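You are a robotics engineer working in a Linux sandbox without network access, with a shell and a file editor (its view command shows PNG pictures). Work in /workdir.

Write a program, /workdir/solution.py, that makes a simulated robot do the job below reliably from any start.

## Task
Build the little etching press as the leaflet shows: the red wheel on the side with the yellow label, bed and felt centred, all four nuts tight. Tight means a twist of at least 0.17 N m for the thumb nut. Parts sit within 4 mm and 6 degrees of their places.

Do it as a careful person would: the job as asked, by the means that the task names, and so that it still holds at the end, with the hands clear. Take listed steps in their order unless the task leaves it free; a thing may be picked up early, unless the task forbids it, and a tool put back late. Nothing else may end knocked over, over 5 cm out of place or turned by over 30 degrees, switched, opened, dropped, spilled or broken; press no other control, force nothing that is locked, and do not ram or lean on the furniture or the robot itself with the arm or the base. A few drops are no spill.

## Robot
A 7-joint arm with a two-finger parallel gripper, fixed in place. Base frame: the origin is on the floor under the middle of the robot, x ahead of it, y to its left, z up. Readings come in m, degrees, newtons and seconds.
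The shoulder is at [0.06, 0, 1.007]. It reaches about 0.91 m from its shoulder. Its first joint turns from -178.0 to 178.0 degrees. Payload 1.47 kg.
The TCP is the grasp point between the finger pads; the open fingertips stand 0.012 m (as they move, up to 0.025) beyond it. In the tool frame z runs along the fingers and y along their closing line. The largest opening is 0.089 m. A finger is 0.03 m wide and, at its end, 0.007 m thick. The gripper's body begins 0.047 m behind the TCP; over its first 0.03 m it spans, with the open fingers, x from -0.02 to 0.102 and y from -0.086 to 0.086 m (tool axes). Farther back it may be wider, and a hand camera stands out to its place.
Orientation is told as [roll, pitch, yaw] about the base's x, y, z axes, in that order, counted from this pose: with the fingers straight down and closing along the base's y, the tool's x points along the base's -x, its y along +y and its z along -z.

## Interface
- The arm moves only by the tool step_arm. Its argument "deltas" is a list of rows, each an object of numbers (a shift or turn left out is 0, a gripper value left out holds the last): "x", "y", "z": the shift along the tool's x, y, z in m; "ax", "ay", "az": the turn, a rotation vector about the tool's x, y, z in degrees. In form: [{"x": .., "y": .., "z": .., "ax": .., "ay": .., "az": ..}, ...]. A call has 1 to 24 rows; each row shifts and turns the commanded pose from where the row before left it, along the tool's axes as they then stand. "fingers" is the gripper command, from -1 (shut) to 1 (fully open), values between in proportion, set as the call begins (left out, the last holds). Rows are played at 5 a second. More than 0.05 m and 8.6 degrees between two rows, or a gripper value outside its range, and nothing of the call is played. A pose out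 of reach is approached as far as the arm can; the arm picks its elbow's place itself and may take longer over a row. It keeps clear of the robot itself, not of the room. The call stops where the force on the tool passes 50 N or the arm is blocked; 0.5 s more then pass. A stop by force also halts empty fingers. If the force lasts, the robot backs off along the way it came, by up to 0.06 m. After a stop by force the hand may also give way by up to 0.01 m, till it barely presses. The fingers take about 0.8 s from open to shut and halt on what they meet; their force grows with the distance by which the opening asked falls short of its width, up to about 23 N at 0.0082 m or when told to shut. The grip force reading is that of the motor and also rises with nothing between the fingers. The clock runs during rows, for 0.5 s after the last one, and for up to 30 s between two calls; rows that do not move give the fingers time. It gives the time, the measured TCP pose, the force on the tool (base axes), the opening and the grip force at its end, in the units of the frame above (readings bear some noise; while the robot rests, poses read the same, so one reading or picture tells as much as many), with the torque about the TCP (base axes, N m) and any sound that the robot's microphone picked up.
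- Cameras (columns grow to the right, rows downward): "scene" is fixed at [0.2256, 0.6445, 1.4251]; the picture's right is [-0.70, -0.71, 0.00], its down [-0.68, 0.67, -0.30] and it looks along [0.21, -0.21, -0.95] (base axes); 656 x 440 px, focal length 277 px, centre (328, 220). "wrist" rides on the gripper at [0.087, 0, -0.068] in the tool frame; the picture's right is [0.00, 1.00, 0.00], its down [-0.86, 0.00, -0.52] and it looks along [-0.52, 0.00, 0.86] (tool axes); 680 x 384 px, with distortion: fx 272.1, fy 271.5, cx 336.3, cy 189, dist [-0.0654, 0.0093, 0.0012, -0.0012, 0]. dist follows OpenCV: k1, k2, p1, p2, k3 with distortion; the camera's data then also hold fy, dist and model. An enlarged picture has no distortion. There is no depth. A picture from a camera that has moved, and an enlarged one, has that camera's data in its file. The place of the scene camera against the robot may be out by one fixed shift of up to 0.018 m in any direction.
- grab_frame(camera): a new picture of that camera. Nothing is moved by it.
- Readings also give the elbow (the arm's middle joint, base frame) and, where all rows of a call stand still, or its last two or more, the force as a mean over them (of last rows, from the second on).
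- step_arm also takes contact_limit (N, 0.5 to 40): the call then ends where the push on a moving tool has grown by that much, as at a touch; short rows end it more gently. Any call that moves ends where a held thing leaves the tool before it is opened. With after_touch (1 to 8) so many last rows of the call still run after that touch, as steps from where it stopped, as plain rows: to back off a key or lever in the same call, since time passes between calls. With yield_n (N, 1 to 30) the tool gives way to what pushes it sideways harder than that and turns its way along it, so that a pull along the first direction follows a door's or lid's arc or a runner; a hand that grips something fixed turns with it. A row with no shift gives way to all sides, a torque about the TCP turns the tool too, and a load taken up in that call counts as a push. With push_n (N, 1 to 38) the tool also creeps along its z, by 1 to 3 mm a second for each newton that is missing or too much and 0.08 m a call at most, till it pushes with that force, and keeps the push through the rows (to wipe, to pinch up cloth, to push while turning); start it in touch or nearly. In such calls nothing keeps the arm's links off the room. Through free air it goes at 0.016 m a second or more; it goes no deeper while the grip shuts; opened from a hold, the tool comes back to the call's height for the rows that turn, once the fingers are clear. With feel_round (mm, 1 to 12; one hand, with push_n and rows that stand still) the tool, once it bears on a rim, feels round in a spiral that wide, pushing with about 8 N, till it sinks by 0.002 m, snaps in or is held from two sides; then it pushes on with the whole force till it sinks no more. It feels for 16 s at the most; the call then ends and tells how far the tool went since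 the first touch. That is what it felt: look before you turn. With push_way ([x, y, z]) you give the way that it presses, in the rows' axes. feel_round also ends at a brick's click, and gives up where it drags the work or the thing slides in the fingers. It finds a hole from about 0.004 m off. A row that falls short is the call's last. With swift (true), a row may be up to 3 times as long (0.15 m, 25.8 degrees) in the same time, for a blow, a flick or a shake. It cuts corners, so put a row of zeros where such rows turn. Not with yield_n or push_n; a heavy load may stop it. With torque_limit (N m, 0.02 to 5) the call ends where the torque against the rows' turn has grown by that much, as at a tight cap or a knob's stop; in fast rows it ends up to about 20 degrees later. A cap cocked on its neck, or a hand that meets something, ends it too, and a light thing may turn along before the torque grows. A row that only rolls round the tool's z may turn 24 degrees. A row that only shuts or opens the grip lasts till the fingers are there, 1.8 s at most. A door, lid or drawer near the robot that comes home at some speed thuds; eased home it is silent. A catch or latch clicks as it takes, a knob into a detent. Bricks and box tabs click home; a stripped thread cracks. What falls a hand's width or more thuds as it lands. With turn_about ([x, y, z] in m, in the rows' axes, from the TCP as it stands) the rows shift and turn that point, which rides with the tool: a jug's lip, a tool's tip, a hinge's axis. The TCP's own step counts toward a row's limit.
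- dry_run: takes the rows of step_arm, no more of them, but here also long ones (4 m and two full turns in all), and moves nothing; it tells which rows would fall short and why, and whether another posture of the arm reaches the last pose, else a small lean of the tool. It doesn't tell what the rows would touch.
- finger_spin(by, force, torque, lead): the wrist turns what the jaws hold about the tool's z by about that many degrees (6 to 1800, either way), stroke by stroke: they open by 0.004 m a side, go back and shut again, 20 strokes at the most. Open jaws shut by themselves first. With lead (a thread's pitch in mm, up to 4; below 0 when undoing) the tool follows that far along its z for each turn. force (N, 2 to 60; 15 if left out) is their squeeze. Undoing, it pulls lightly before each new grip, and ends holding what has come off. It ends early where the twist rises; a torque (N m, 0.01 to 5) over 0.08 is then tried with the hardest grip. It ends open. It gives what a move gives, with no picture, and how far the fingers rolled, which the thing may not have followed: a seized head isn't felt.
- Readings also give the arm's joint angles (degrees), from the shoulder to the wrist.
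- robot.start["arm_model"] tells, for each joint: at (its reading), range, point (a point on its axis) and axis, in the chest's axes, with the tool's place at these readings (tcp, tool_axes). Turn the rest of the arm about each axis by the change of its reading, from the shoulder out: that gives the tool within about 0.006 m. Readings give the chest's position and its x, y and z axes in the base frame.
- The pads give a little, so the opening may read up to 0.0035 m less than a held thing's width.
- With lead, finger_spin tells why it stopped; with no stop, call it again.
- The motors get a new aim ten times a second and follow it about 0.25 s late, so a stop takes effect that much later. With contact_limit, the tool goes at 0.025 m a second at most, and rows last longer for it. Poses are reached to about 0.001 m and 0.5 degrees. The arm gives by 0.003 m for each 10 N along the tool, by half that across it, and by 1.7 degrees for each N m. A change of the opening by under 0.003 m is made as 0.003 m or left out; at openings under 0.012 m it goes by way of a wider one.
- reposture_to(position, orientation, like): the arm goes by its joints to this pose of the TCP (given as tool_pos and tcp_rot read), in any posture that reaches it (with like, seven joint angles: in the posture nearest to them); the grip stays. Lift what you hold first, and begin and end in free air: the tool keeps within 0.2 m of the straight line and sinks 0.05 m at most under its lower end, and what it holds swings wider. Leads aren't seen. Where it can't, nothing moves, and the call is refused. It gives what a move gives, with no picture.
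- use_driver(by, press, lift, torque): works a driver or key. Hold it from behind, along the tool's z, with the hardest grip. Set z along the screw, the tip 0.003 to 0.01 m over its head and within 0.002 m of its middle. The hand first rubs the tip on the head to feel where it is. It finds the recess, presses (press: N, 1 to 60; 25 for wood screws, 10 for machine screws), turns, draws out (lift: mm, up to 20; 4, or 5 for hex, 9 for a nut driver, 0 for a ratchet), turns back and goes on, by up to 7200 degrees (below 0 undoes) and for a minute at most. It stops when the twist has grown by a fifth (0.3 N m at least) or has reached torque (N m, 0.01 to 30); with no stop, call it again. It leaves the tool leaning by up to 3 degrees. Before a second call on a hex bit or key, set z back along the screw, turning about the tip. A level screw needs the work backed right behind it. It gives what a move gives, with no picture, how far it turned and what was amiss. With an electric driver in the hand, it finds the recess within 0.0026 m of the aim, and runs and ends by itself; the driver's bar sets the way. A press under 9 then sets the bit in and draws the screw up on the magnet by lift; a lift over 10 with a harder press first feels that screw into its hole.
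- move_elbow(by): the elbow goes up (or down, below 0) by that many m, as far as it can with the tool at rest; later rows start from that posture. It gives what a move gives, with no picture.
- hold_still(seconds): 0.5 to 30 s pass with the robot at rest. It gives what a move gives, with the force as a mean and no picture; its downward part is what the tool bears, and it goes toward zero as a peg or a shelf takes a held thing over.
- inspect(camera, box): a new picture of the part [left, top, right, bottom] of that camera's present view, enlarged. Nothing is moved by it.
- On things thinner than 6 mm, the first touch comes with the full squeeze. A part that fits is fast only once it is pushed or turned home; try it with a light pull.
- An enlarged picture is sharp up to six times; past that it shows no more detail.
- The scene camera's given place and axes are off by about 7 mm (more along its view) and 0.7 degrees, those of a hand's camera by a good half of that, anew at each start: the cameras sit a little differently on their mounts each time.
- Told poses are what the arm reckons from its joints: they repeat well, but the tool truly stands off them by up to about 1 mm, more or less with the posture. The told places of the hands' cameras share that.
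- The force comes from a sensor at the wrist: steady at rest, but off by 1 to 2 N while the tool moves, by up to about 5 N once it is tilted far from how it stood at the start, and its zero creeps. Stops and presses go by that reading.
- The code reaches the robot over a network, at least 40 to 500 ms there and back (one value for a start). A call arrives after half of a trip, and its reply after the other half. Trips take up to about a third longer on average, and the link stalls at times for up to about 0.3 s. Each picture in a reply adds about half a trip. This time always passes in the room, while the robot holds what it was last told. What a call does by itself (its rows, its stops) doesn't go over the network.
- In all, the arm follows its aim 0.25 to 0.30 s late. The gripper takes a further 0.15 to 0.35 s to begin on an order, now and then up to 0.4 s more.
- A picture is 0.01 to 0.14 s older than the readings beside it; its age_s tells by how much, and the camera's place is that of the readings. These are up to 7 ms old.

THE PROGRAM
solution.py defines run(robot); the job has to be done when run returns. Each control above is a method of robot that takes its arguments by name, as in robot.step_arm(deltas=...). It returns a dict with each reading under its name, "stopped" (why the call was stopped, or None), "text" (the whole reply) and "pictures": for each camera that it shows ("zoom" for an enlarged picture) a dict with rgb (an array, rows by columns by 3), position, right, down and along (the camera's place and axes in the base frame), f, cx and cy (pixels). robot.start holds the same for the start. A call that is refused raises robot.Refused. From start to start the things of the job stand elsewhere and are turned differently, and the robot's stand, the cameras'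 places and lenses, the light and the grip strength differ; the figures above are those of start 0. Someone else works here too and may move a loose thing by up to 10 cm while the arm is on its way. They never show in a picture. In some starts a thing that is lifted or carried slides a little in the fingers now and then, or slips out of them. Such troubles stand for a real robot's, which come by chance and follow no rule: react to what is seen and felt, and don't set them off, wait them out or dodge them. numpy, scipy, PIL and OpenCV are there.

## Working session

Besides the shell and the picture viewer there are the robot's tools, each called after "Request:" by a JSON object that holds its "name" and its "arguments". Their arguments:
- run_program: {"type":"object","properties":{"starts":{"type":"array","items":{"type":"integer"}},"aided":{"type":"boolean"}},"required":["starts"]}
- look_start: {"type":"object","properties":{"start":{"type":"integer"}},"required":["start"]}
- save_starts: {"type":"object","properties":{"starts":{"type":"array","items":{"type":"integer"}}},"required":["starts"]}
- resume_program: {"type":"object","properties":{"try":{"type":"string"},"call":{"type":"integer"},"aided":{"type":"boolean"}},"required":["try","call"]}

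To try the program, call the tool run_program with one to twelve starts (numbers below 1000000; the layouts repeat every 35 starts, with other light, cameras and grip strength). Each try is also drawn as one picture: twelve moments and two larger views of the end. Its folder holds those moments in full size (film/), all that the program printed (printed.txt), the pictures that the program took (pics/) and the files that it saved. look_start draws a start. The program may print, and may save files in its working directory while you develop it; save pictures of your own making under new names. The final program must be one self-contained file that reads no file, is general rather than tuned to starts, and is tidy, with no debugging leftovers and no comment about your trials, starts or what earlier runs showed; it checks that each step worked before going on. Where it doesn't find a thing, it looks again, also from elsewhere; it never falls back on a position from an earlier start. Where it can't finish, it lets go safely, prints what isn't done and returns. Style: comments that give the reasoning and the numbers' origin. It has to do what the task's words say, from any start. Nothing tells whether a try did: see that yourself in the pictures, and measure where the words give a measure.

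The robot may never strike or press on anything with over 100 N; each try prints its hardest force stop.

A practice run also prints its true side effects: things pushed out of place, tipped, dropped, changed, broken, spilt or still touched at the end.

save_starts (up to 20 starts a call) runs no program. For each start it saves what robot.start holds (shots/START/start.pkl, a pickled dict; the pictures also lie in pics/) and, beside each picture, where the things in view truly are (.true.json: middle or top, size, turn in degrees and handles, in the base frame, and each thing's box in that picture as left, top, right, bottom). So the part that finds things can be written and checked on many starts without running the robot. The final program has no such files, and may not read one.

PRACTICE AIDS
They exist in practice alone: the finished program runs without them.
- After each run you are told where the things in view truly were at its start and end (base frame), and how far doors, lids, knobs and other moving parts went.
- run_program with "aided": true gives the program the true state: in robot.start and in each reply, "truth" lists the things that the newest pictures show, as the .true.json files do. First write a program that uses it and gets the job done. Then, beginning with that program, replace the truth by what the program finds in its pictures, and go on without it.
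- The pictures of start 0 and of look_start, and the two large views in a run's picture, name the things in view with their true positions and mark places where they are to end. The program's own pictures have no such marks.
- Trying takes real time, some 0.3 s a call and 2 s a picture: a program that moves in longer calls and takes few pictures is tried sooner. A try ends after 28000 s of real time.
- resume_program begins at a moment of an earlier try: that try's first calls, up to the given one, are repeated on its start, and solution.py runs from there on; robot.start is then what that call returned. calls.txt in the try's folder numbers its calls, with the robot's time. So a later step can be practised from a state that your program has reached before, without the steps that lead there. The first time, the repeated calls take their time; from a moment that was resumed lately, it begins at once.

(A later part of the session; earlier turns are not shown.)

```bash
cd /workdir && cat dev/c_shapes.py dev/d_search.py dev/d_tcalib.py
```

```text
# ---------------------------------------------------------------------------
# The kit. All sizes were measured by fitting these shapes to close pictures.
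# Standing parts have their origin in the middle of their underside, rollers
# in the middle of their barrel.
# ---------------------------------------------------------------------------
CHEEK_Y, STUD_X = 37.0, 27.0  # middle of a cheek, and of a stud
SLOT_Z, REST_Z, POST_Z, STUD_Z = 21.5, 46.5, 93.0, 109.0  # slot floor, bed rests, cheek tops, stud tips
BOARD_Z, RISER_Z = 8.0, 17.0


def frame_shape():
    """The bed runs along x, and the yellow label lies on the side of -y."""
    post = prism([(8.45, 9.6), (36, 9.6), (36, POST_Z), (10.3, POST_Z), (8.45, 89.7)], 1, 32.05, 41.95)
    sill = box((-8.45, 8.45), (32.05, 41.95), (9.6, SLOT_Z))
    rest = box((61.2, 70.8), (-32.8, 32.8), (9.6, REST_Z - 5))
    pad = box((61.2, 70.8), (-32.8, 32.8), (REST_Z - 5, REST_Z))
    lip = prism([(27.5, REST_Z), (32.8, REST_Z), (32.8, 50.9), (29.8, 50.9)], 0, 61.2, 70.8)
    stud = lathe([(3, POST_Z), (3, STUD_Z - 2), (2, STUD_Z)], 18) + (STUD_X, CHEEK_Y, 0)
    base = box((-94.4, 94.4), (-45.4, 45.4), (3.2, 9.6))
    label = box((42.9, 91.2), (-45.1, -34), (9.5, 9.95))
    return Shape("frame", [("green", [base] + mirrored([post], X, Y) + mirrored([sill], Y) + mirrored([rest], X)),
                           ("grey", mirrored([pad], X) + mirrored([lip, stud], X, Y)), ("yellow", [label])], spacing=3)


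def slider_shape(name, colour, notched):
    """A body that fits the slot, between two flanges that are chamfered underneath."""
    top = 8 if notched else 16
    flange = prism([(6.6, 0), (8.5, 0), (8.5, top), (5.5, top), (5.5, 1.9)], 0, -12, 12)
    solids = mirrored([flange], Y) + [box((-8, 8), (-5.5, 5.5), (0, top))]
    if notched:
        ear = prism([(4.3, 8), (12, 8), (12, 16), (7.2, 16), (4.3, 12.4)], 1, 5.5, 8.5)
        wall = prism([(4.3, 8), (8, 8), (8, 16), (7.2, 16), (4.3, 12.4)], 1, -5.5, 5.5)
        solids += mirrored([ear], X, Y) + mirrored([wall], X)
    return Shape(name, [(colour, solids)], spacing=1, flips=[Z], rests=(-Z, X, -X, Y, -Y, Z), widths=(24, 17, 16))


def drum(radius, a, b, chamfer=1.2, sides=24):
    """A cylinder along y from a to b."""
    profile = [(radius - chamfer, a), (radius, a + chamfer), (radius, b - chamfer), (radius - chamfer, b)]
    return lathe(profile, sides)[:, [0, 2, 1]]


def hole(radius, x, z):
    return lathe([(radius, z)]) + (x, 0, 0), Z if z else -Z


def slab_shape(name, colour, length, width, height, **more):
    slab = box((-length / 2, length / 2), (-width / 2, width / 2), (0, height))
    return Shape(name, [(colour, [slab])], flips=(X, Y, Z), rests=(-Z, Z), widths=(0, width, 0), **more)


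def roller_board_shape():
    """The board with two V cradles for each roller and two risers each for bed and felt."""
    solids = [box((-120, 120), (-105, 105), (0, BOARD_Z))]
    for x, middle, top in ((32, -35, 24), (88, -15, 32)):
        half = prism([(0, BOARD_Z), (14, BOARD_Z), (14, top), (12, top), (0, top - 9)], 1, 17, 23)
        solids += [s + (x, middle, 0) for s in mirrored([half], X, Y)]
    for x, y, reach in ((-60, -35, 35), (-30, 69.5, 55)):
        solids += [s + (x, y, 0) for s in mirrored([box((reach - 4, reach + 4), (-20, 20), (BOARD_Z, RISER_Z))], X)]
    return Shape("roller board", [("wood", solids)], spacing=3)


def fittings_board_shape():
    """The board with two risers for each yoke bar."""
    risers = [box((x - 3, x + 3), (65, 75), (BOARD_Z, RISER_Z)) for x in (39, 67)]
    board = box((-110, 110), (-105, 105), (0, BOARD_Z))
    return Shape("fittings board", [("wood", [board] + mirrored(risers, X))], spacing=3)


def rounded(half, low, high, radius):
    """The outline of a plate with round corners."""
    return [(side * (half - radius + radius * np.cos(a)), z)
            for side in (-1, 1) for a in np.radians([0, 30, 60, 90])
            for z in (high - radius + radius * np.sin(a), low + radius - radius * np.sin(a))]


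FRAME = frame_shape()
BEARING = slider_shape("bearing", "brass", True)
BLOCK = slider_shape("pressure block", "blue", False)
BARREL = drum(13, -27.2, 27.2, sides=36)
DRIVE = Shape("drive roller", [("red", [drum(27, -66.2, -56.2, sides=48)]),
                               ("grey", [BARREL, drum(3.7, -56.2, 46.7, 0.5), drum(7.4, -69.2, -66.2, 0.5)])],
              spacing=1.5, axis=Y, widths=(26, 0, 0), weight=3)
ROLLER = Shape("top roller", [("grey", [BARREL, drum(3.7, -42, 42, 0.5)] + mirrored([drum(7.8, 33.1, 41.1)], Y))],
               spacing=1.5, flips=[Z], axis=Y, widths=(26, 0, 0), weight=2.5)
BED = slab_shape("bed", "grey", 170, 54, 6, spacing=3, weight=1.5)
FELT = slab_shape("felt", "cream", 110, 52, 2.8, spacing=2.5)
YOKE = slab_shape("yoke bar", "grey", 72, 14, 7.8, spacing=1.5,
                  marks=[hole(3.7, x, z) for x in (-27.2, 27.2) for z in (0, 7.8)])
NUT = Shape("thumb nut", [("brass", [lathe([(12.5, 6), (12.5, 14), (11.55, 15)], 36), lathe([(8.1, 0), (8.1, 6)])])],
            [hole(4.35, 0, 15), hole(4.35, 0, 0)], 1, axis=Z, rests=(-Z, X, Z), widths=(0, 25, 15))
ROLLER_BOARD, FITTINGS_BOARD = roller_board_shape(), fittings_board_shape()
# The leaflet's panel leans back from its foot, which is taken as the origin.
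LEAFLET = Shape("leaflet", [("paper", [prism([(0, 0), (3, 0), (155, 264), (152, 264)], 0, -212, 212)])], spacing=6)


def fingertip(opening):
    """How far the fingertips stand beyond the TCP. Each finger swings on a 55 mm link."""
    return np.sqrt(55 ** 2 - (opening / 2 - 8.9) ** 2) - 29.6


def finger_shape(opening):
    """Both fingers in tool axes, exactly enough to calibrate the camera on: a pad on a plate."""
    pad = prism(rounded(14.6, -35, -1.5, 2.6), 1, 0.05, 2.15)
    plate = prism(rounded(15.8, -36, 0, 3.85), 1, 2.15, 7.1)
    solids = mirrored([s + (0, opening / 2, fingertip(opening)) for s in (pad, plate)], Y)
    shape = Shape("fingers", [("grey", solids)], spacing=1)
    shape.keep_edges(shape.point[:, 2] > fingertip(opening) - 28)  # farther back the links join in
    return shape


@functools.lru_cache(None)
def hand(opening, whole=True):
    """The hand's outer form in tool axes: all of it, or only the jaws that its camera sees."""
    y, z = opening / 2, fingertip(opening)
    pad = box((-14.6, 14.6), (y, y + 3), (z - 36, z - 1.5))
    plate = prism([(-15.8, z - 36), (-15.8, z - 2.3), (-13.5, z), (13.5, z), (15.8, z - 2.3), (15.8, z - 36)],
                  1, y + 2.15, y + 7.1)
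    back = prism([(y + 5, z - 8), (y + 7.1, z - 8), (y + 14.2, z - 12), (y + 20, z - 44), (y + 5, z - 44)], 0, -8, 8)
    link = prism([(y + 3, z - 36), (y + 20, z - 36), (y + 42, z - 46), (y + 42, z - 66), (50, -77), (0, -47)],
                 0, -20, 20)
    palm = box((-20, 20), (-52, 52), (-77, -47))
    body = np.vstack([box((-20, 20), (-52, 52), (-77,)), box((-42, 42), (-55, 55), (-110, -160))])
    wrist = lathe([(50, -160), (65, -200), (65, -310)], 12)
    camera = box((68, 103), (-22, 22), (-90, -50))
    strut = np.vstack([box((68, 103), (-12, 12), (-90, -70)), box((20,), (-12, 12), (-150, -90))])
    return Solids(mirrored([pad, plate, back, link], Y) + ([palm, body, wrist, camera, strut] if whole else []))


# ---------------------------------------------------------------------------
# Searching for a shape's pose among many candidates
# ---------------------------------------------------------------------------
RANDOM = np.random.default_rng(1)
# The ways in which a candidate may move: shifts along, and turns about, x, y and z.
ANY, LEVEL, FLAT, PINCHED = np.array([[1, 1, 1, 1, 1, 1], [1, 1, 1, 0, 0, 1], [1, 1, 0, 0, 0, 1], [1, 0, 1, 0, 1, 0]])


def rate(shape, poses, views, spread, colour=True):
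    """A quick score for each of many poses, from edges within spread mm and from colours."""
    total, count = np.zeros(len(poses)), np.zeros(len(poses))
    for view in views:
        seen = (inv(view.camera) @ poses).astype(np.float32)
        R, p = np.ascontiguousarray(seen[:, :3, :3].transpose(0, 2, 1)), seen[:, None, :3, 3]
        towards = -np.einsum("nij,nj->ni", R, p[:, 0] + shape.middle @ R)
        kinds, kind = np.unique((towards @ DIRECTIONS.T).argmax(1), return_inverse=True)
        edges, skin = (np.array(column)[kind] for column in zip(*map(shape.aspect, kinds)))

        def pixels(points):
            local = points @ R + p
            flat = local[..., :2] / np.maximum(local[..., 2:], 1)
            spot = (flat * np.float32(view.f) + np.float32(view.centre + 0.5)).astype(np.int32)
            column, row = (np.clip(spot[..., k], 0, view.size[k] - 1) for k in (0, 1))
            return flat, row, column, (column == spot[..., 0]) & (row == spot[..., 1]) & view.clear()[row, column]

        flat, row, column, shown = pixels(np.float32(shape.point)[edges])
        along = np.float32(shape.along)[edges] @ R
        along = along[..., :2] - flat * along[..., 2:]
        way = np.round(np.arctan2(along[..., 1], along[..., 0]) * 8 / np.pi).astype(int) % 8
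        maps, step = view.edge_maps(int(spread * view.scale(poses[0, :3, 3]) + 0.5))
        total += (maps[way, row // step, column // step] * shown).mean(1) / 127
        count += shown.mean(1)
        if colour:
            _, row, column, shown = pixels(np.float32(shape.skin)[skin])
            total += 0.4 * (view.paints(shape.paints)[shape.skin_paint[skin], row, column] * shown).mean(1)
    return total / (count + 0.3)


def scattered(shape, poses, count, mm, degrees, ways=ANY, axes=np.eye(3)):
    """count copies of each pose, shifted and turned about its middle at random."""
    poses = np.repeat(poses, count, 0)
    steps = RANDOM.choice([0.4, 1], (len(poses), 1)) * RANDOM.normal(0, ways * np.repeat([mm, degrees], 3), (len(poses), 6))
    middles = poses[:, :3, :3] @ shape.middle + poses[:, :3, 3] + steps[:, :3] @ axes[:3, :3].T
    poses[:, :3, :3] = Rotation.from_rotvec(steps[:, 3:] @ axes[:3, :3].T, degrees=True).as_matrix() @ poses[:, :3, :3]
    poses[:, :3, 3] = middles - poses[:, :3, :3] @ shape.middle
    return poses


def distinct(shape, poses, count, apart):
    """The first so many poses that differ by more than apart mm at some corner of the shape's box."""
    marks = box(*zip(shape.low, shape.high))
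    if shape.axis is not None:
        marks = shape.middle + shape.radius * np.array([shape.axis, -shape.axis])
    spots = [np.einsum("nij,kj->nki", poses[:, :3, :3], apply(S, marks)) + poses[:, None, :3, 3] for S in shape.twins]
    free, chosen = np.ones(len(poses), bool), []
    while free.any() and len(chosen) < count:
        chosen.append(free.argmax())
        for other in spots:
            free &= np.linalg.norm(other - spots[0][chosen[-1]], axis=2).max(1) > apart
    return poses[chosen]


def climb(shape, poses, views, spreads, keep=60, ways=ANY, axes=np.eye(3), colour=True):
    """Let the best candidates climb the score at ever finer spreads; returns them best first."""
    for spread in spreads:
        scores = np.concatenate([rate(shape, poses[k:k + 1000], views, spread, colour)
                                 for k in range(0, len(poses), 1000)])
        poses = distinct(shape, poses[np.argsort(-scores)[:3000]], keep, 1.5 * spread + 1)
        for _ in range(3):
            tries = scattered(shape, poses, 16, spread, np.degrees(spread / shape.radius), ways, axes)
            tries[::16] = poses
            scores = rate(shape, tries, views, spread, colour).reshape(-1, 16)
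            poses = tries.reshape(-1, 16, 4, 4)[np.arange(len(poses)), scores.argmax(1)]
        keep = max(keep * 2 // 3, 4)
    return distinct(shape, poses[np.argsort(-scores.max(1))], keep, 1.5 * spread + 1)


def match(shape, T, views, others=(), slack=0.5):
    """How well the views bear out that pose: 1 if all edges and all colours are as they should be."""
    right = count = 0
    for view in views:
        index = shape.seen_skin(apply(inv(T), view.eye))
        index = index[view.shows(apply(T, shape.skin[index]), others)]
        column, row = view.project(apply(T, shape.skin[index])).round().astype(int).T
        right += (view.paints(shape.paints)[shape.skin_paint[index], row, column] + 1).sum(dtype=float) / 2
        count += len(index)
    # Edges that lie inside another thing are hidden, but speak against the pose all the same.
    depth = -np.min([other.distance(apply(inv(U) @ T, shape.point)) for other, U in others] or [0], 0)
    buried = np.clip((depth - 0.8) / 1.5, 0, 1).mean()
    # Gloss and reflections spoil some of the colour, so it counts for less than the edges.
    return agreement(shape, T, views, others, slack) * np.sqrt(right / (count + 5)) * (1 - buried)


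def telling_patch(shape):
    """The middle and the rms radius of the shape's most telling paint."""
    points = shape.skin[shape.skin_paint == 0]
    return points.mean(0), np.sqrt(points.var(0).sum())


def blobs(shape, views, spots, count, known=(), within=()):
    """The spots at which the views agree best on a patch of the shape's paint and size.

    Only what shows against the solids within counts. Known things of that paint,
    and the leaflet with its drawings of all parts, are left out.
    """
    paint, size = shape.paints[0], telling_patch(shape)[1]
    alike = [(corners, T) for other, T in known for corners, colour in other.painted
             if colour == paint or other is LEAFLET or {colour, paint} in ({"grey", "cream"}, {"brass", "yellow"})]
    total, seen = np.zeros(len(spots)), np.full(len(spots), 0.5)
    for view in views:
        mask = (view.paints((paint,))[0] > 0) & view.striking() & view.clear() & ~view.cover(alike, 1.5)
        if within:
            mask &= view.cover(within)
        ratio = min(1.0, 4 / (size * view.scale(spots.mean(0))))
        small = cv2.resize(np.float32(mask), None, fx=ratio, fy=ratio, interpolation=cv2.INTER_AREA)
        # Taking off the surroundings keeps wider areas of that colour from counting.
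        near, far = (cv2.GaussianBlur(small, (0, 0), sigma, borderType=cv2.BORDER_CONSTANT) for sigma in (3, 8))
        pixels = view.project(spots)
        index = np.flatnonzero(((pixels > 0) & (pixels < view.size - 1)).all(1))
        column, row = pixels[index].T
        shown = view.clear()[row.astype(int), column.astype(int)]
        total[index] += shown * map_coordinates(near - 0.7 * far, (np.array([row, column]) + 0.5) * ratio - 0.5, order=1)
        seen[index] += shown
    # A single view leaves the height open; low is then likelier than high.
    scores, found = total / seen - 5e-4 * (spots[:, 2] - spots[:, 2].min()), []
    while len(found) < count and scores.max() > 0.03:
        found.append(spots[scores.argmax()])
        scores[np.linalg.norm((spots - found[-1]) * (1, 1, 0.4), axis=1) < 1.4 * size] = 0
    return found


def best_fit(shape, poses, views, spread, others=(), guesses=(), ways=ANY, axes=np.eye(3), colour=True):
    """The best match and pose that candidates lead to, which may be off by about spread mm."""
    middle = poses[:, :3, 3].mean(0)
    fine = max(0.4, 0.8 / max(view.scale(middle) for view in views))
    spreads = np.geomspace(max(spread, 2 * fine), fine, 3 + (spread > 4 * fine))
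    prior = stiffness(np.where(ways, [20, 20, 20, 60, 60, 60], 0.02), axes)
    fits = [fit(shape, T, views, fine * np.array([4, 3, 2, 1.5, 1.2, 1]), others, prior)
            for T in (*climb(shape, poses, views, spreads, 60, ways, axes, colour)[:5], *guesses)]
    score = match if colour else agreement
    return max(((score(shape, T, views, others, fine), T) for T in fits), key=lambda found: found[0])


def cropped(shape, views, spot):
    """The views cut down to that place, and to as many pixels as the shape needs."""
    crops = (view.crop(spot, 2 * shape.radius + 8, 150 / shape.radius + 1) for view in views)
    return [crop for crop in crops if crop]


def locate(shape, views, spot, others=(), guesses=(), tumbled=True):
    """The best match and pose for a shape whose telling patch lies about that spot.

    It is sought first as it would lie at rest, then any way up. Since the second
    search has more freedom to fit by chance, it has to do clearly better.
    """
    centre, size = telling_patch(shape)
    views = cropped(shape, views, spot)
    if not views:
        return 0.0, shift(*(spot - centre))

    def search(R, guesses, ways):
        poses = np.tile(np.eye(4), (len(R), 1, 1))
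        poses[:, :3, :3], poses[:, :3, 3] = R, spot - R @ centre
        poses = scattered(shape, poses, 1, 0.35 * size + 1, 2, ways)
        return best_fit(shape, poses, views, 0.15 * size + 0.5, others, guesses, ways)

    rests = RANDOM.choice([aligning(down, -Z)[:3, :3] for down in shape.rests], 3000)
    resting = search(Rotation.from_euler("z", RANDOM.uniform(0, 7, (3000, 1))).as_matrix() @ rests,
                     [levelled(shape, T) for T in guesses], LEVEL)
    if not tumbled:
        return resting
    score, T = search(Rotation.random(6000, RANDOM).as_matrix(), [resting[1], *guesses], ANY)
    return (score, T) if score > 1.07 * resting[0] else resting


def information(shape, T, eye, others):
    """How much the edges that show from the eye would tell of the shape's pose."""
    index = shape.seen_edges(apply(inv(T), eye))
    points = apply(T, shape.point[index])
    across = np.cross(shape.along[index] @ T[:3, :3].T, unit(points - eye))
    J = motion_columns(points, across, apply(T, shape.middle))[in_sight(points, eye, others)]
    return J.T @ J


def levelled(shape, T):
    """The pose turned about the shape's middle into the nearest way to rest."""
    downs = shape.rests @ T[:3, :3].T
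    if shape.axis is not None:  # a round thing rests on any side
        sideways = np.abs(shape.rests @ shape.axis) < 0.5
        axis = T[:3, :3] @ shape.axis
        downs[sideways] = unit(axis * axis[2] - Z + 1e-9)
    return about(apply(T, shape.middle), aligning(downs[downs[:, 2].argmin()], -Z)) @ T


def label_seen(T, views):
    """The share of the label's place that is yellow in the views, if the frame has that pose."""
    points, yellow = apply(T, FRAME.skin[FRAME.skin_paint == FRAME.paints.index("yellow")]), [0]
    for view in views:
        column, row = view.project(points[view.shows(points, [(FRAME, T)])]).round().astype(int).T
        yellow += list(view.paints(("yellow",))[0, row, column] > 0)
    return np.mean(yellow)


def bench_top(views, leaflet, known):
    """The corners of the bench top in the leaflet's axes: as far as no darker floor shows."""
    xs, ys = np.arange(-700, 701, 5), np.arange(-400, 251, 5)
    points = apply(leaflet, box(xs, ys, [0]))
    floor, seen = np.zeros((2, len(points)))
    for view in views:
        pixels = view.project(points)
        index = np.flatnonzero(((pixels > 0) & (pixels < view.size - 1)).all(1))
        column, row = pixels[index].astype(int).T
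        free = (view.clear() & ~view.cover([(shape.corners, T) for shape, T in known]))[row, column]
        dark = tones(view.rgb[row, column])[:, 0] < view.wood[0] - 0.2
        floor[index] += free & dark & (view.paints(("wood",))[0, row, column] <= 0)
        seen[index] += free
    floor, seen = floor.reshape(len(xs), -1), seen.reshape(len(xs), -1)

    def stretch(steps, floor, seen, inside):
        # The parts cover less than 70 % of any line across the bench.
        beyond = np.r_[steps[0], steps[floor >= 0.7 * seen], steps[-1]]
        return beyond[beyond < inside].max() + 6, beyond[beyond > inside].min() - 6

    middle = np.abs(xs) < 400
    depth = stretch(ys, floor[middle].sum(0), seen[middle].sum(0), -60)
    middle = (ys > depth[0]) & (ys < depth[1])
    return box(stretch(xs, floor[:, middle].sum(1), seen[:, middle].sum(1), 0), depth, [0])




def find_fingers(mount, view):
    """A first calibration: shift the camera till it sees the fingers where they are."""
    fingers, bare = finger_shape(view.opening), view.redrawn(view.rgb, view.f, view.centre)
    bare.blockers = []
    # The told place of the camera is off by about 4 mm along each axis.
    poses = np.array([view.tool @ shift(*d) for d in itertools.product(np.arange(-15, 16, 1.5), repeat=3)])
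    poses = climb(fingers, poses, [bare], (1, 0.6, 0.3), 20, LEVEL, colour=False)
    fits = [fit(fingers, T, [bare], (0.7, 0.5, 0.4, 0.3), prior=stiffness([9, 9, 9, 0.3, 0.3, 0.3])) for T in poses[:5]]
    best = max(fits, key=lambda T: agreement(fingers, T, [bare], slack=0.15))
    mount[:] = inv(view.told) @ view.tool @ inv(best) @ view.camera
    return fingers, view.tool, bare


def calibrate(mount, frame, frame_views, finger_sights, reaches):
    """Find the wrist camera's true place on the hand, and return the frame's pose.

    The fingers, whose place is known, fix the camera's position; the frame, seen
    from several sides, fixes its axes. mount is changed in place. Each view may
    also be off by a shift of its own, as the arm's true pose is.
    """
    size = 12 + 3 * len(frame_views)
    for reach in reaches:
        H, g = np.zeros((size, size)), np.zeros(size)
        H[:6, :6] = stiffness([10, 10, 10, 1, 1, 1])
        H[6:12, 6:12] = UPRIGHT
        H[12:, 12:] = np.eye(size - 12) / 0.3 ** 2
        for k, (shape, T, view) in enumerate([(FRAME, frame, v) for v in frame_views] + finger_sights):
            index = shown_edges(shape, T, view)
            if len(index) <= 5:
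                continue
            points, across, miss, weight = edge_equations(shape, T, view, index, reach if shape is FRAME else 0.4)
            J = np.zeros((len(index), size))
            J[:, :6] = -motion_columns(points, across, view.eye) @ np.kron(np.eye(2), view.camera[:3, :3])
            if shape is FRAME:
                J[:, 6:12] = motion_columns(points, across, frame[:3, 3])
                J[:, 12 + 3 * k:15 + 3 * k] = across
            else:
                weight = 9 * weight  # the fingers are three times nearer
            H += J.T @ (J * weight[:, None])
            g += J.T @ (weight * miss)
        step = np.linalg.solve(H, g)
        mount[:] = mount @ nudged(np.eye(4), step[:6])
        frame = nudged(frame, step[6:12])
    return frame
```

```bash
cd /workdir && cat dev/e_arm.py dev/f_world.py
```

```text
# ---------------------------------------------------------------------------
# The arm
# ---------------------------------------------------------------------------
DOWN = np.diag([-1.0, 1.0, -1.0])  # the tool's axes at tcp_rot = 0
WIDE = 89  # the jaws' largest opening


class Mishap(Exception):
    """Something near spot is not as it was thought to be: look again before going on."""

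    def __init__(self, what, spot=None):
        super().__init__(what)
        self.spot = spot


class Arm:
    """The robot's controls in poses and mm, and a model of what the arm reaches."""

    def __init__(self, robot):
        self.robot = robot
        start, model = robot.start, robot.start["arm_model"]
        chest = pose(np.array(start["chest axes"]).T, 1000 * np.array(start["chest position"]))
        self.rest = np.radians(model["at"])
        self.pivots = apply(chest, 1000 * np.array(model["point"]))
        self.axes = unit(model["axis"]) @ chest[:3, :3].T
        self.rest_tool = chest @ pose(np.array(model["tool_axes"]).T, 1000 * np.array(model["tcp"]))
        self.shoulder = self.pivots[1]
        self.aim = np.eye(4)
        self.read(start)
        wrist = start["pictures"]["wrist"]
        self.lens = wrist["f"], np.array([wrist["cx"], wrist["cy"]]), np.array(wrist["rgb"].shape[1::-1])
        self.mount, self.wood = np.eye(4), WOOD
        self.camera, self.pictures = inv(self.tool) @ View(wrist, self.mount, self.wood).told, 1

    def call(self, control, **arguments):
        try:
            return getattr(self.robot, control)(**arguments)
        except self.robot.Refused as refusal:
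            self.aim = self.tool
            raise Mishap(f"{control} was refused ({refusal})", self.tool[:3, 3]) from None

    def read(self, reply):
        """Take in a reply. aim is the commanded pose, from which the next rows count."""
        R = Rotation.from_euler("xyz", reply["tcp_rot"], degrees=True).as_matrix()
        self.tool = pose(R @ DOWN, 1000 * np.array(reply["tool_pos"]))
        self.opening = 1000 * reply["grip_width"]
        self.force, self.moment = np.array(reply["force"]), np.array(reply["moment"])
        self.joints = np.array(reply["joint angles"])
        self.stopped = reply.get("stopped") or ""
        # Readings are noisier than the sum of the rows, but a stop voids that sum.
        distance, degrees = gap(self.aim, self.tool)
        self.aim = blend(self.aim, self.tool, 1 if self.stopped or distance > 3 or degrees > 1.5 else 0.2)

    def forward(self, joints):
        """The tool's poses, and their Jacobians, for rows of joint angles (rad)."""
        T, axes, pivots = np.tile(np.eye(4), (len(joints), 1, 1)), [], []
        for axis, pivot, change in zip(self.axes, self.pivots, (joints - self.rest).T):
            axes.append(T[:, :3, :3] @ axis)
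            pivots.append(T[:, :3, :3] @ pivot + T[:, :3, 3])
            R = Rotation.from_rotvec(change[:, None] * axis).as_matrix()
            T = T @ pose(R, pivot - R @ pivot)
        T = T @ self.rest_tool
        return T, np.concatenate([np.cross(axes, T[:, :3, 3] - pivots), axes], 2).transpose(1, 2, 0)

    def solve(self, tools):
        """Joint angles (degrees) for a row of poses, with the elbow up; nan where out of reach."""
        x, z, out = tools[:, :3, 0], tools[:, :3, 2], tools[:, :3, 3] - self.shoulder
        level = x + x[:, 2:] / (1 - z[:, 2:]) * (z - Z)  # the tool's x, once its z is turned straight down
        joints = np.tile(np.radians([0.0, 10, 0, 100, 0, 75, 0]), (len(tools), 1))
        joints[:, 0] = np.arctan2(out[:, 1], out[:, 0])
        joints[:, 6] = joints[:, 0] - np.arctan2(level[:, 1], level[:, 0])
        # A radian counts like 300 mm, about the length of the hand.
        # The third joint, which swings the elbow out, is made dear to use.
        weight, cost = np.repeat([1 / 300, 1], 3), 1e-3 * np.diag([1, 1, 30, 1, 1, 1, 1])
        todo = np.arange(len(tools))
        for _ in range(14):
            if not len(todo):
                break
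            now, J = self.forward(joints[todo])
            twist = np.cross(now[:, :3, :3], tools[todo, :3, :3], axis=1).sum(2) / 2
            miss = weight * np.c_[tools[todo, :3, 3] - now[:, :3, 3], twist]
            Jt = J.transpose(0, 2, 1) * weight
            step = np.linalg.solve(Jt @ Jt.transpose(0, 2, 1) + cost, Jt @ miss[..., None])[..., 0]
            joints[todo] += step / np.maximum(1, np.abs(step).max(1, keepdims=True) / 0.6)
            todo = todo[np.abs(miss).max(1) > 1e-3]
        joints[todo] = np.nan
        return wrap(np.degrees(joints))

    def strain(self, tools):
        """For a row of poses: 0 where easy, 1 at the edge of what is used, inf beyond."""
        q = self.solve(tools).T
        # The arm is straight at an elbow angle of 24 degrees; near that, and near
        # the end of a joint's range, it swings its elbow about or falls short.
        share = np.max([(abs(q[0]) - 150) / 20, (75 - q[3]) / 35, (q[3] - 140) / 22, (abs(q[4]) - 40) / 40,
                        (20 - q[5]) / 50, (q[5] - 125) / 30, (abs(q[6]) - 120) / 42], 0)
        return np.where(share <= 1, np.maximum(share, 0), np.inf)

    def play(self, poses, stride=40, settle=1, **options):
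        """Move through the poses in straight lines, stride mm a row. False if the move was stopped.

        Rows stay a little under the robot's limits of 50 mm and 8.6 degrees.
        """
        aims = [self.aim]
        for goal in poses:
            begin, (distance, degrees) = aims[-1], gap(aims[-1], goal)
            count = int(max(distance / stride, degrees / 8)) + 1
            aims += [blend(begin, goal, (k + 1) / count) for k in range(count)]
        aims = aims[1:] + aims[-1:] * settle
        for first in range(0, len(aims), 24):
            rows = []
            for aim in aims[first:first + 24]:
                # The robot rounds each row to 0.1 mm, so what is lost is carried over to the next.
                step = inv(self.aim) @ aim
                mm, degrees = step[:3, 3].round(1), rotvec(step).round(1)
                self.aim = self.aim @ nudged(np.eye(4), np.r_[mm, np.radians(degrees)])
                rows.append(dict(zip(("x", "y", "z", "ax", "ay", "az"), map(float, (*mm / 1000, *degrees)))))
            self.read(self.call("step_arm", deltas=rows, **options))
            if self.stopped:
                return False
        return True

    def swing(self, goal):
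        """Poses on the straight line from here to the goal, turned as the joints would turn the hand."""
        end = self.solve(goal[None])[0]
        end = np.where(np.isnan(end), self.joints, end)
        count = int(max(np.abs(end - self.joints).max() / 8, gap(self.aim, goal)[0] / 35)) + 2
        path = self.forward(np.radians(np.linspace(self.joints, end, count)))[0]
        path[:, :3, 3] = np.linspace(self.aim[:3, 3], goal[:3, 3], count)
        path[0], path[-1] = self.aim, goal
        return path

    def fingers(self, opening):
        """Drive the fingers to an opening in mm, and wait till they are there."""
        self.play([], settle=3, fingers=float(np.clip(opening / 44.4 - 1, -1, 1)))

    def pause(self):
        """Let the arm come to rest, so that the force reads true."""
        self.read(self.call("hold_still", seconds=0.5))

    def spin(self, **options):
        self.read(self.call("finger_spin", **options))
        self.aim = self.tool

    def picture(self, pixel, zoom):
        """An enlarged wrist picture round that pixel of the whole view."""
        size = self.lens[2]
        half = size / zoom / 2
        middle = np.clip(pixel, half, size - half)
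        corners = [int(round(v)) for v in (*(middle - half), *(middle + half))]
        reply = self.call("inspect", camera="wrist", box=corners)
        view = View(reply["pictures"]["zoom"], self.mount, self.wood)
        # The camera's told place is steadier than the tool's reading. So the offset
        # between the two is averaged, and the tool's pose is taken from the camera's.
        self.pictures += 1
        self.camera = blend(self.camera, inv(self.tool) @ view.told, 1 / self.pictures)
        view.tool, view.opening = view.told @ inv(self.camera), self.opening
        view.blockers = [(hand(round(self.opening), False), view.tool)]
        return view

    def picture_of(self, points, room=1.25):
        """The most enlarged picture (6 times at most) that holds all the points."""
        f, centre, size = self.lens
        local = apply(inv(self.tool @ self.camera @ self.mount), points)
        flat = local[:, :2] / np.maximum(local[:, 2:], 1e-3)
        barrel = 1 - 0.06 * np.minimum((flat ** 2).sum(1, keepdims=True), 2)  # the lens's k1
        pixels = np.clip(centre + f * flat * barrel, 0, size)
        low, high = pixels.min(0), pixels.max(0)
        return self.picture((low + high) / 2, np.clip(np.min(size / (room * (high - low) + 1)), 1, 6))

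    def panorama(self):
        """One sharp picture of all that lies beyond the open fingertips, from six enlarged ones."""
        f, centre, size = 780.0, np.array([1000.0, 550.0]), (2000, 760)
        canvas, gains = np.zeros((size[1], size[0], 3), np.float32), np.zeros(size[::-1], np.float32)
        for spot in itertools.product((0.5, 0.17, 0.83), (0.505, 0.17)):
            tile = self.picture(self.lens[2] * spot, 2.9)
            warp = np.c_[f / tile.f * np.eye(2), centre - f / tile.f * tile.centre]
            rgb = cv2.warpAffine(tile.rgb, warp, size, borderMode=cv2.BORDER_REPLICATE)
            covered = cv2.warpAffine(np.ones_like(tile.rgb[..., 0]), warp, size) > 0
            # Each tile has its own exposure; the overlap tells by how much it differs.
            old, new = covered & (gains > 0), covered & (gains == 0)
            gain = (canvas[old].sum() + 1) / (rgb[old].sum() + 1)
            canvas[new], gains[new] = gain * rgb[new], gain
        # Away from the seams each tile gets its exposure back, so that bright places stay in range.
        canvas /= cv2.blur(np.where(gains > 0, gains, 1), (301, 301))[..., None]
        return tile.redrawn(np.uint8(np.minimum(canvas, 255)), f, centre)

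    def viewpoint(self, target, distance, side, slant, lean=20):
        """The tool pose from which the camera sees target at that distance.

        side is the direction, seen from the target, in which the camera lies and
        slant the angle of the line of sight from the vertical. lean is the angle
        between that line and the fingers, 31 for the middle of the picture; less
        keeps the target farther from the fingertips.
        """
        R = (turn(Z, side) @ turn(Y, 180 + slant - lean) @ turn(Z, 180))[:3, :3]
        eye = target + distance * (turn(Z, side) @ turn(Y, slant))[:3, 2]
        return pose(R, eye - R @ self.camera[:3, 3])


# ---------------------------------------------------------------------------
# What is known of the bench, and moving clear of it
# ---------------------------------------------------------------------------
class Seat:
    """A part's place in the frame's axes. It may be let go up to drop mm above it."""

    def __init__(self, shape, x, y, z, drop):
        self.shape, self.pose, self.drop = shape, shift(x, y, z), drop


# The leaflet's steps in their order. Each height is the sum of the parts below.
# The slot is deeper than the fingers are long, so a bearing slides the last bit by
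# itself; and the lips beside the bed keep the fingers from going all the way down.
# The nuts go on crosswise, so that each yoke bar is soon held.
SEATS = [
    *(Seat(BEARING, 0, y, SLOT_Z, 12) for y in (CHEEK_Y, -CHEEK_Y)),
    Seat(DRIVE, 0, 0, 33.5, 2),
    Seat(BED, 0, 0, REST_Z, 6),
    Seat(FELT, 0, 0, 52.5, 6),
    Seat(ROLLER, 0, 0, 68.5, 2),
    *(Seat(BLOCK, 0, y, 76.5, 4) for y in (CHEEK_Y, -CHEEK_Y)),
    *(Seat(YOKE, 0, y, POST_Z, 4) for y in (CHEEK_Y, -CHEEK_Y)),
    *(Seat(NUT, i * STUD_X, j * CHEEK_Y, 101, 0) for i, j in ((1, 1), (-1, -1), (1, -1), (-1, 1))),
]

# Where the boards' risers and cradles take the larger parts.
HOMES = {BED: (ROLLER_BOARD, [(-30, 69.5, RISER_Z)]), FELT: (ROLLER_BOARD, [(-60, -35, RISER_Z)]),
         ROLLER: (ROLLER_BOARD, [(32, -35, 30)]), DRIVE: (ROLLER_BOARD, [(88, -15, 38)]),
         YOKE: (FITTINGS_BOARD, [(-53, 70, RISER_Z), (53, 70, RISER_Z)])}


class Thing:
    """A shape at a pose; it unpacks as that pair."""

    def __init__(self, shape, T, score=0.0):
        self.shape, self.pose, self.score = shape, T, score
        self.seat = None  # the seat that it has been seen in
        self.width = None  # the width by which it is held
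        self.tight = False
        self.tries = 0

    def __iter__(self):
        return iter((self.shape, self.pose))

    @property
    def middle(self):
        return apply(self.pose, self.shape.middle)

    def offset(self, goal):
        """By how many mm and degrees it is off that pose, as far as its symmetry lets one tell."""
        shape, local = self.shape, inv(goal) @ self.pose
        degrees = min(gap(local, S)[1] if shape.axis is None else angle((local @ S)[:3, :3] @ shape.axis, shape.axis)
                      for S in shape.twins)
        return np.linalg.norm(apply(local, shape.middle) - shape.middle), degrees


def clearance(body, T, things, reach):
    """The distance from the body at T to the nearest of the things, up to reach."""
    least = reach
    for shape, U in things:
        local = inv(T) @ U
        if body.distance(apply(local, [shape.middle]), shape.radius + reach)[0] < shape.radius + reach - 0.1:
            least = min(least, body.distance(apply(local, shape.cloud), reach).min(),
                        shape.distance(apply(inv(local), body.corners), reach).min())
    return least


class World:
    """The things found so far."""

    def __init__(self):
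        self.bench = 750.0  # a usual table height, till the frame has been measured
        self.top = None  # the bench top's corners in the leaflet's axes
        self.fixtures = {}  # the frame, the leaflet and the boards, by shape
        self.parts = []
        self.load = None  # the part in the jaws, with its pose in tool axes

    @property
    def frame(self):
        return self.fixtures[FRAME].pose

    def things(self, but=None):
        return [thing for thing in (*self.fixtures.values(), *self.parts) if thing is not but]

    def loose(self, but=None):
        return [part for part in self.parts if not part.seat and part is not but]

    def missing(self, shape):
        known = [part for part in (*self.parts, self.load) if part and part.shape is shape]
        return sum(seat.shape is shape for seat in SEATS) - len(known)

    def move_frame(self, T):
        change = T @ inv(self.frame)
        self.fixtures[FRAME].pose = T
        for part in self.parts:
            if part.seat:
                part.pose = change @ part.pose

    def room(self, body, T, reach, but=None):
        """How far the body at T is from the bench and from all things on it, up to reach."""
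        return min(apply(T, body.corners)[:, 2].min() - self.bench, clearance(body, T, self.things(but), reach))

    def over(self, shape, T, but):
        """A loose part that keeps the shape from going straight up from T or down to it, if any."""
        points = np.vstack([apply(shift(z=rise) @ T, shape.cloud) for rise in (5, 12, 25, 45, 70)])
        for other in self.loose(but):
            if other.shape.distance(apply(inv(other.pose), points)).min() < -1.5:
                return other
        return None


class Pilot:
    """Moves the hand, and what it holds, clear of all known things."""

    def __init__(self, arm, world):
        self.arm, self.world = arm, world

    def bodies(self, tool, opening=None):
        load = self.world.load
        return [(hand(opening or round(self.arm.opening)), tool)] + ([(load.shape, tool @ load.pose)] if load else [])

    def room(self, tool, reach, opening=None):
        return min(self.world.room(body, T, reach) for body, T in self.bodies(tool, opening))

    def lifted(self, tool, height):
        """The pose raised, if need be, till nothing of the hand is under that height above the bench."""
        lowest = min(apply(T, body.corners)[:, 2].min() for body, T in self.bodies(tool))
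        return shift(z=max(0, self.world.bench + height - lowest)) @ tool

    def hover(self, tool, margin, opening=None):
        """The lowest pose straight over that one which can be reached from above with margin to spare."""
        rise = self.lifted(tool, STUD_Z + 10 + margin)[2, 3] - tool[2, 3]
        while rise > 0:
            spare = self.room(shift(z=rise) @ tool, margin + 20, opening) - margin
            if spare < 1:
                break
            rise = max(0, rise - spare)
        return shift(z=rise) @ tool

    def cruising(self, tool):
        """The pose raised to a height at which the hand may travel.

        The empty hand stays above the frame's height, in case something has been
        moved. A load is carried low, so that it does not go far if it slips.
        Till the leaflet is found, the hand stays above that too.
        """
        tool = self.lifted(tool, 300 if LEAFLET not in self.world.fixtures else 65 if self.world.load else 120)
        while (room := self.room(tool, 18)) < 17:
            tool = shift(z=max(17 - room, 6)) @ tool
        return tool

    def travel(self, goal):
        """Go up, across and down to the goal."""
        arm = self.arm
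        path = arm.swing(goal)
        heights = maximum_filter1d([self.cruising(T)[2, 3] for T in path], 3)
        path[:, 2, 3] = np.minimum(np.maximum.accumulate(heights), np.maximum.accumulate(heights[::-1])[::-1])
        # What has been raised out of reach is drawn in toward the shoulder.
        for _ in range(10):
            far = np.isnan(arm.solve(path)[:, 0])
            path[far, :2, 3] += 8 * unit(arm.shoulder[:2] - path[far, :2, 3])
        # A pose given twice makes a row of rest, which keeps the arm from cutting that corner.
        self.go([path[0], *path, path[-1], goal], 20 if self.world.load else 40)

    def go(self, poses, stride):
        """Move through free air, and make sure that the hand has got there."""
        arm = self.arm
        for _ in range(3):
            arm.play(poses, stride)
            self.check_load()
            if arm.stopped:
                raise Mishap(f"a move was stopped ({arm.stopped})", arm.tool[:3, 3])
            distance, degrees = gap(arm.tool, poses[-1])
            if distance < 1.2 and degrees < 0.7:
                return
            arm.aim, poses, stride = arm.tool, poses[-1:], 10
        if distance > 4 or degrees > 3:
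            raise Mishap("the arm fell short of a pose", arm.tool[:3, 3])

    def check_load(self):
        """Raise a Mishap, and forget the load, if it has left the jaws."""
        arm, part = self.arm, self.world.load
        if part and ("left the tool" in arm.stopped or arm.opening < part.width - 4.5):
            self.world.load = None
            raise Mishap(f"the {part.shape.name} slipped from the jaws", arm.tool[:3, 3])

    def withdraw(self):
        """Draw the open jaws back along themselves, rise till there is room, and open them wide."""
        arm = self.arm
        if self.room(arm.tool, 12, WIDE) < 12:
            arm.play([arm.aim @ shift(z=-25)], stride=4, settle=0, contact_limit=10)
            arm.play([self.hover(arm.aim, 12, WIDE)], stride=5, settle=0, contact_limit=10)
        if arm.opening < WIDE - 3:
            arm.fingers(WIDE)
```

```bash
cd /workdir && cat dev/g_scout.py
```

```text
# ---------------------------------------------------------------------------
# Finding things
# ---------------------------------------------------------------------------
# A shape at its true pose matches by 0.4 to 0.8, a paint spot or another part by less than 0.3.
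FOUND = 0.33
# Large parts come first, since a small one of the same paint also fits a corner of them.
SEARCH_ORDER = (DRIVE,), (BED,), (FELT,), (ROLLER,), (YOKE,), (BLOCK,), (BEARING, NUT)
FRAME_BOX = box((-95, 95), (-46, 46), (0, STUD_Z))


class Scout:
    """Takes the wrist camera round, and keeps the world up to date."""

    def __init__(self, pilot):
        self.pilot, self.arm, self.world = pilot, pilot.arm, pilot.world
        self.refuted = []  # finds that a close look did not bear out

    def azimuth(self, point):
        return heading(point - self.arm.shoulder)

    def seen(self, view):
        """The view, with what the jaws hold marked as standing in its way."""
        view.blockers += self.pilot.bodies(view.tool)[1:]
        return view

    def usable(self, tools):
        """The strain of each of these viewpoints; inf where the hand would come near something."""
        tools = np.array(tools)
        strain = np.maximum(self.arm.strain(tools), self.arm.strain(shift(z=40) @ tools))
        return np.array([s if s < 1 and self.pilot.room(T, 25) > 24 else np.inf for s, T in zip(strain, tools)])

    def go_to_first(self, tools):
        """Go to the first of these viewpoints that is easy to reach, or else to the easiest."""
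        self.pilot.travel(tools[np.maximum(self.usable(tools), 0.7).argmin()])

    def survey(self):
        """Find everything, beginning with no knowledge of the bench."""
        self.world.__init__()
        self.pilot.withdraw()
        self.find_leaflet(self.find_frame())
        views = self.bench_views()
        self.world.top = bench_top(views, self.world.fixtures[LEAFLET].pose, self.world.things())
        self.discover(views)
        self.find_boards(views)

    def find_frame(self):
        """Look round from above for the green frame, then calibrate on it. Returns the wide views."""
        arm, world = self.arm, self.world
        centre, first = np.r_[arm.shoulder[:2], world.bench], self.azimuth(arm.tool[:3, 3])
        spots = box(*[np.arange(-850, 851, 12)] * 2, np.arange(-15, 86, 25))
        spots = centre + spots[np.abs(np.hypot(*spots.T[:2]) - 550) < 300]
        for offset in (0, 45, -45, 90, -90, 135, -135):
            views = []
            for side in np.clip(first + offset, -140, 140) + np.array([-12, 12]):
                self.pilot.travel(arm.viewpoint(centre + apply(turn(Z, side), 540 * X), 500, side, 0))
                arm.wood = wood_tone(arm.picture(arm.lens[1], 1).rgb, arm.wood)
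                views.append(arm.picture(arm.lens[1], 1))
            finds = [locate(FRAME, views, spot, tumbled=False) for spot in blobs(FRAME, views, spots, 3)]
            score, T = max(finds, key=lambda find: find[0], default=(0, None))
            if score > 0.27 and self.measure_frame(T, views):
                return views
        raise Mishap("the press frame was not found")

    def measure_frame(self, T, wide):
        """Look at the frame from three sides; calibrate the camera, and see which side has the label."""
        arm, middle, views, fingers = self.arm, apply(T, FRAME.middle), [], []
        for side, slant in ((100, 35), (0, 20), (-100, 35)):
            self.go_to_first([arm.viewpoint(middle, 420, self.azimuth(middle) + share * side, share * slant, 25)
                              for share in (1, 0.8, 0.6, 0.4)])
            views.append(arm.picture_of(apply(T, FRAME_BOX), 1.2))
            wide.append(arm.picture(arm.lens[1], 1))
            fingers.append(arm.picture(arm.lens[2] * (0.5, 0.78), 1.9))
        arm.mount[:] = np.eye(4)
        # The dark fingers show best against the brightest ground.
        sight = find_fingers(arm.mount, max(fingers, key=lambda view: np.percentile(view.rgb[view.clear()], 25)))
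        poses = scattered(FRAME, T[None], 2000, 10, 4, LEVEL)
        _, T = best_fit(FRAME, poses, [view.crop(middle, 150, 0.7) for view in views], 4, guesses=[T], ways=LEVEL)
        T = calibrate(arm.mount, T, views, [sight], (5, 4, 3, 3, 2, 2, 1.5, 1.5, 1, 1, 1))
        T = max((T, T @ turn(Z, 180)), key=lambda T: label_seen(T, views))
        score = match(FRAME, T, views)
        if score < FOUND or label_seen(T, views) < 0.2:
            return False
        self.world.fixtures[FRAME], self.world.bench = Thing(FRAME, T, score), T[2, 3]
        return True

    def find_leaflet(self, views):
        """The leaflet stands near the frame, and faces the robot more or less."""
        foot, steps = self.world.frame[:3, 3], np.arange(-240, 241, 16)
        poses = np.vstack([pose(turn(Z, self.azimuth(foot) - 90 + a)[:3, :3], foot + box(steps, steps, [0]))
                           for a in range(-60, 61, 5)])
        crops = [crop for view in views if (crop := view.crop(foot, 900, 0.5))]
        score, T = best_fit(LEAFLET, poses, crops, 10, self.world.things(), ways=FLAT)
        if score < FOUND:
            raise Mishap("the leaflet was not found")
        self.world.fixtures[LEAFLET] = Thing(LEAFLET, T, score)

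    def bench_views(self, vary=0):
        """Panoramas from a zigzag along the bench, so that each thing is seen with parallax both ways.

        With vary, the stations are moved at random, to see into what was hidden before.
        """
        leaflet, views = self.world.fixtures[LEAFLET].pose, []
        stations = [(apply(leaflet, (x + vary * RANDOM.uniform(-70, 70), -110, 0)), slant + vary * RANDOM.uniform(-15, 15))
                    for x, slant in ((-290, 22), (-95, -5), (95, 22), (290, -5))]
        if np.linalg.norm(stations[0][0] - self.arm.tool[:3, 3]) > np.linalg.norm(stations[-1][0] - self.arm.tool[:3, 3]):
            stations.reverse()
        for target, slant in stations:
            side = heading(leaflet[:3, 1]) + vary * RANDOM.uniform(-30, 30)
            self.go_to_first([self.arm.viewpoint(target, 420, side, s)
                              for s in sorted(range(-20, 41, 3), key=lambda s: abs(s - slant))])
            views.append(self.seen(self.arm.panorama()))
        return views

    def views_round(self, spot, distance=290):
        """Panoramas of that spot on the bench from three sides."""
        target = np.r_[spot[:2], self.world.bench + 20]
        sides = self.azimuth(target) + RANDOM.uniform(-20, 20) + np.array([-90, 0, 90])
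        views = []
        for side in sides:
            self.go_to_first([self.arm.viewpoint(target, distance + more, side + turned, slant)
                              for more in (0, 100) for turned in (0, 30, -30) for slant in (20, 8, -8)])
            views.append(self.seen(self.arm.panorama()))
        return views

    def find_boards(self, views):
        """The boards lie square to the leaflet, each under most of its parts."""
        world, leaflet, steps = self.world, self.world.fixtures[LEAFLET].pose, np.arange(-130, 131, 8)
        reliefs = [crop.relief() for view in views if (crop := view.crop(world.frame[:3, 3], 900, 1))]
        large = (DRIVE, ROLLER, BED, FELT)
        for board in (ROLLER_BOARD, FITTINGS_BOARD):
            middles = [part.middle for part in world.parts if (part.shape in large) == (board is ROLLER_BOARD)]
            if not middles:
                raise Mishap(f"no part of the {board.name} was found")
            spots = np.r_[np.median(middles, 0)[:2], world.bench] + box(steps, steps, [0])
            poses = np.vstack([pose((turn(Z, a) @ leaflet)[:3, :3], spots) for a in (-4, 0, 4)])
            score, T = best_fit(board, poses, reliefs, 4, world.things(), ways=FLAT, colour=False)
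            world.fixtures[board] = Thing(board, T, score)

    def discover(self, views):
        """Search the views for the parts that are missing."""
        world, leaflet = self.world, self.world.fixtures[LEAFLET].pose
        (left, near, _), (right, far, _) = world.top.min(0), world.top.max(0)
        spots = np.vstack([apply(leaflet, box(np.arange(left, right, 4), np.arange(near, far, 4), (8, 16, 24, 34, 50))),
                           apply(world.frame, box(np.arange(-96, 97, 4), np.arange(-48, 49, 4), range(62, 125, 10)))])
        within = [(world.top, leaflet), (FRAME_BOX * 1.2, world.frame)]
        for shapes in SEARCH_ORDER:
            tried = []
            while wanted := [shape for shape in shapes if world.missing(shape) > 0]:
                count = sum(map(world.missing, wanted)) + 2
                seeds = [seed for seed in blobs(wanted[0], views, spots, count + len(tried), world.things(), within)
                         if all(np.linalg.norm(seed - old) > 6 for old in tried)][:count]
                finds = []
                for seed in seeds:
                    for shape in wanted:
                        score, T = locate(shape, views, seed, world.things())
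                        finds.append(Thing(shape, T, score))
                tried += seeds
                before = len(world.parts)
                for find in sorted(finds, key=lambda find: -find.score):
                    if find.score > FOUND and world.missing(find.shape) > 0 and self.plausible(find):
                        world.parts.append(find)
                if len(world.parts) == before and len(tried) >= 3 * count or not seeds:
                    break

    def plausible(self, find):
        """A new find lies on the bench, is no known thing over again, and has not been refuted."""
        points = apply(find.pose, find.shape.cloud)
        shared = [(other.shape.distance(apply(inv(other.pose), points), 2) < 1.5).mean() for other in self.world.parts]
        twice = any(np.linalg.norm(other.middle - find.middle) < 0.8 * min(other.shape.radius, find.shape.radius)
                    for other in self.world.parts + self.refuted if other.shape.paints == find.shape.paints)
        return points[:, 2].min() > self.world.bench - 8 and max(shared, default=0) < 0.6 and not twice

    def update(self, views):
        """Bring the frame and the loose parts up to date from new panoramas."""
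        world = self.world
        if not self.follow_frame(views):
            self.refind_frame(views)
        for part in world.loose():
            crops, others = cropped(part.shape, views, part.middle), world.things(part)
            if any(view.shows(apply(part.pose, part.shape.cloud), others).mean() > 0.5 for view in crops):
                T = fit(part.shape, part.pose, crops, (2, 1.5, 1, 1), others)
                if match(part.shape, T, crops, others) < 0.8 * FOUND:
                    world.parts.remove(part)
        self.discover(views)

    def follow_frame(self, views):
        """Follow a small shift of the frame. False if the views show that it is not where it was."""
        world = self.world
        others = world.things(world.fixtures[FRAME])
        if sum(len(shown_edges(FRAME, world.frame, view, others)) for view in views) < 200:
            return True
        T = fit(FRAME, world.frame, views, (3, 2, 1.5, 1, 0.7, 0.7), others, stiffness([3, 3, 0.05, 0.01, 0.01, 2]))
        if agreement(FRAME, T, views, others) < 0.25:
            return False
        world.move_frame(T)
        return True

    def refind_frame(self, views):
        """Search for the frame up to 12 cm from where it was."""
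        world = self.world
        poses = scattered(FRAME, world.frame[None], 20000, 70, 30, FLAT)
        crops = [crop for view in views if (crop := view.crop(world.frame[:3, 3], 220, 1.5))]
        score, T = best_fit(FRAME, poses, crops, 4, guesses=[world.frame], ways=FLAT)
        if score > 0.2:
            world.move_frame(max((T, T @ turn(Z, 180)), key=lambda T: label_seen(T, crops)))

    def best_viewpoints(self, part):
        """The two viewpoints that together tell most of the part's pose, the nearer one first."""
        arm, shape = self.arm, part.shape
        for distance in 160 + 1.3 * shape.radius + np.array([0, 80, 160]):
            tools = np.array([arm.viewpoint(part.middle, distance, side, slant)
                              for side in np.arange(0, 360, 24) + RANDOM.uniform(0, 24) for slant in (8, 25, 42)])
            strain = self.usable(tools)
            tools, strain = tools[strain < 1], strain[strain < 1]
            if len(tools) >= 8:
                break
        if len(tools) < 2:
            raise Mishap(f"the {shape.name} lies out of reach", part.middle)
        others = self.world.things(part)
        H = np.array([information(shape, part.pose, (T @ arm.camera)[:3, 3], others) for T in tools])
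        # A quarter turn of the wrist is thought worth half as much knowledge of one coordinate.
        rolls = arm.solve(tools)[:, 6]
        effort = np.abs(rolls[:, None] - arm.joints[6]) + np.abs(rolls[:, None] - rolls)
        merit = np.linalg.slogdet(H[:, None] + H + 100 * FREE)[1] - effort / 200 - 2 * (strain[:, None] ** 2 + strain ** 2)
        np.fill_diagonal(merit, -np.inf)
        return tools[list(np.unravel_index(merit.argmax(), merit.shape))]

    def close_views(self, part):
        """Two close views of the part's place. Where the frame is near, that is followed as well."""
        arm, world, shape = self.arm, self.world, part.shape
        close, wide = [], []
        for tool in self.best_viewpoints(part):
            self.pilot.travel(tool)
            close.append(arm.picture_of(apply(part.pose, box(*zip(shape.low - 10, shape.high + 10))), 1.1))
            if (np.abs(apply(inv(world.frame), part.middle)[:2]) < (95, 50)).all():
                wide.append(arm.picture_of(apply(world.frame, FRAME_BOX), 1))
        if not self.follow_frame(wide):
            raise Mishap("the frame has moved", world.frame[:3, 3])
        return close

    def refute(self, part):
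        self.world.parts.remove(part)
        self.refuted.append(part)

    def examine(self, part):
        """Measure a loose part's pose from close by."""
        shape, views, others = part.shape, self.close_views(part), self.world.things(part)
        score, T = locate(shape, views, apply(part.pose, telling_patch(shape)[0]), others, [part.pose])
        if score < FOUND:
            self.refute(part)
            raise Mishap(f"the {shape.name} is not where it was", part.middle)
        # Upside down a part may have much the same outline, so that is given a fair try.
        upset = fit(shape, T @ about(shape.middle, turn(X, 180)), views, (1, 0.7, 0.5, 0.4), others)
        part.pose, part.score = max((T, upset), key=lambda T: match(shape, T, views, others, 0.25)), score

    def follow_slabs(self, slabs):
        """See where the bed and the felt now lie in the frame. They can only have slid."""
        views = self.close_views(slabs[0])
        for slab in slabs:
            poses = scattered(slab.shape, slab.pose[None], 4000, 10, 3, FLAT)
            slab.pose = best_fit(slab.shape, poses, views, 2, self.world.things(slab), [slab.pose], FLAT)[1]
```

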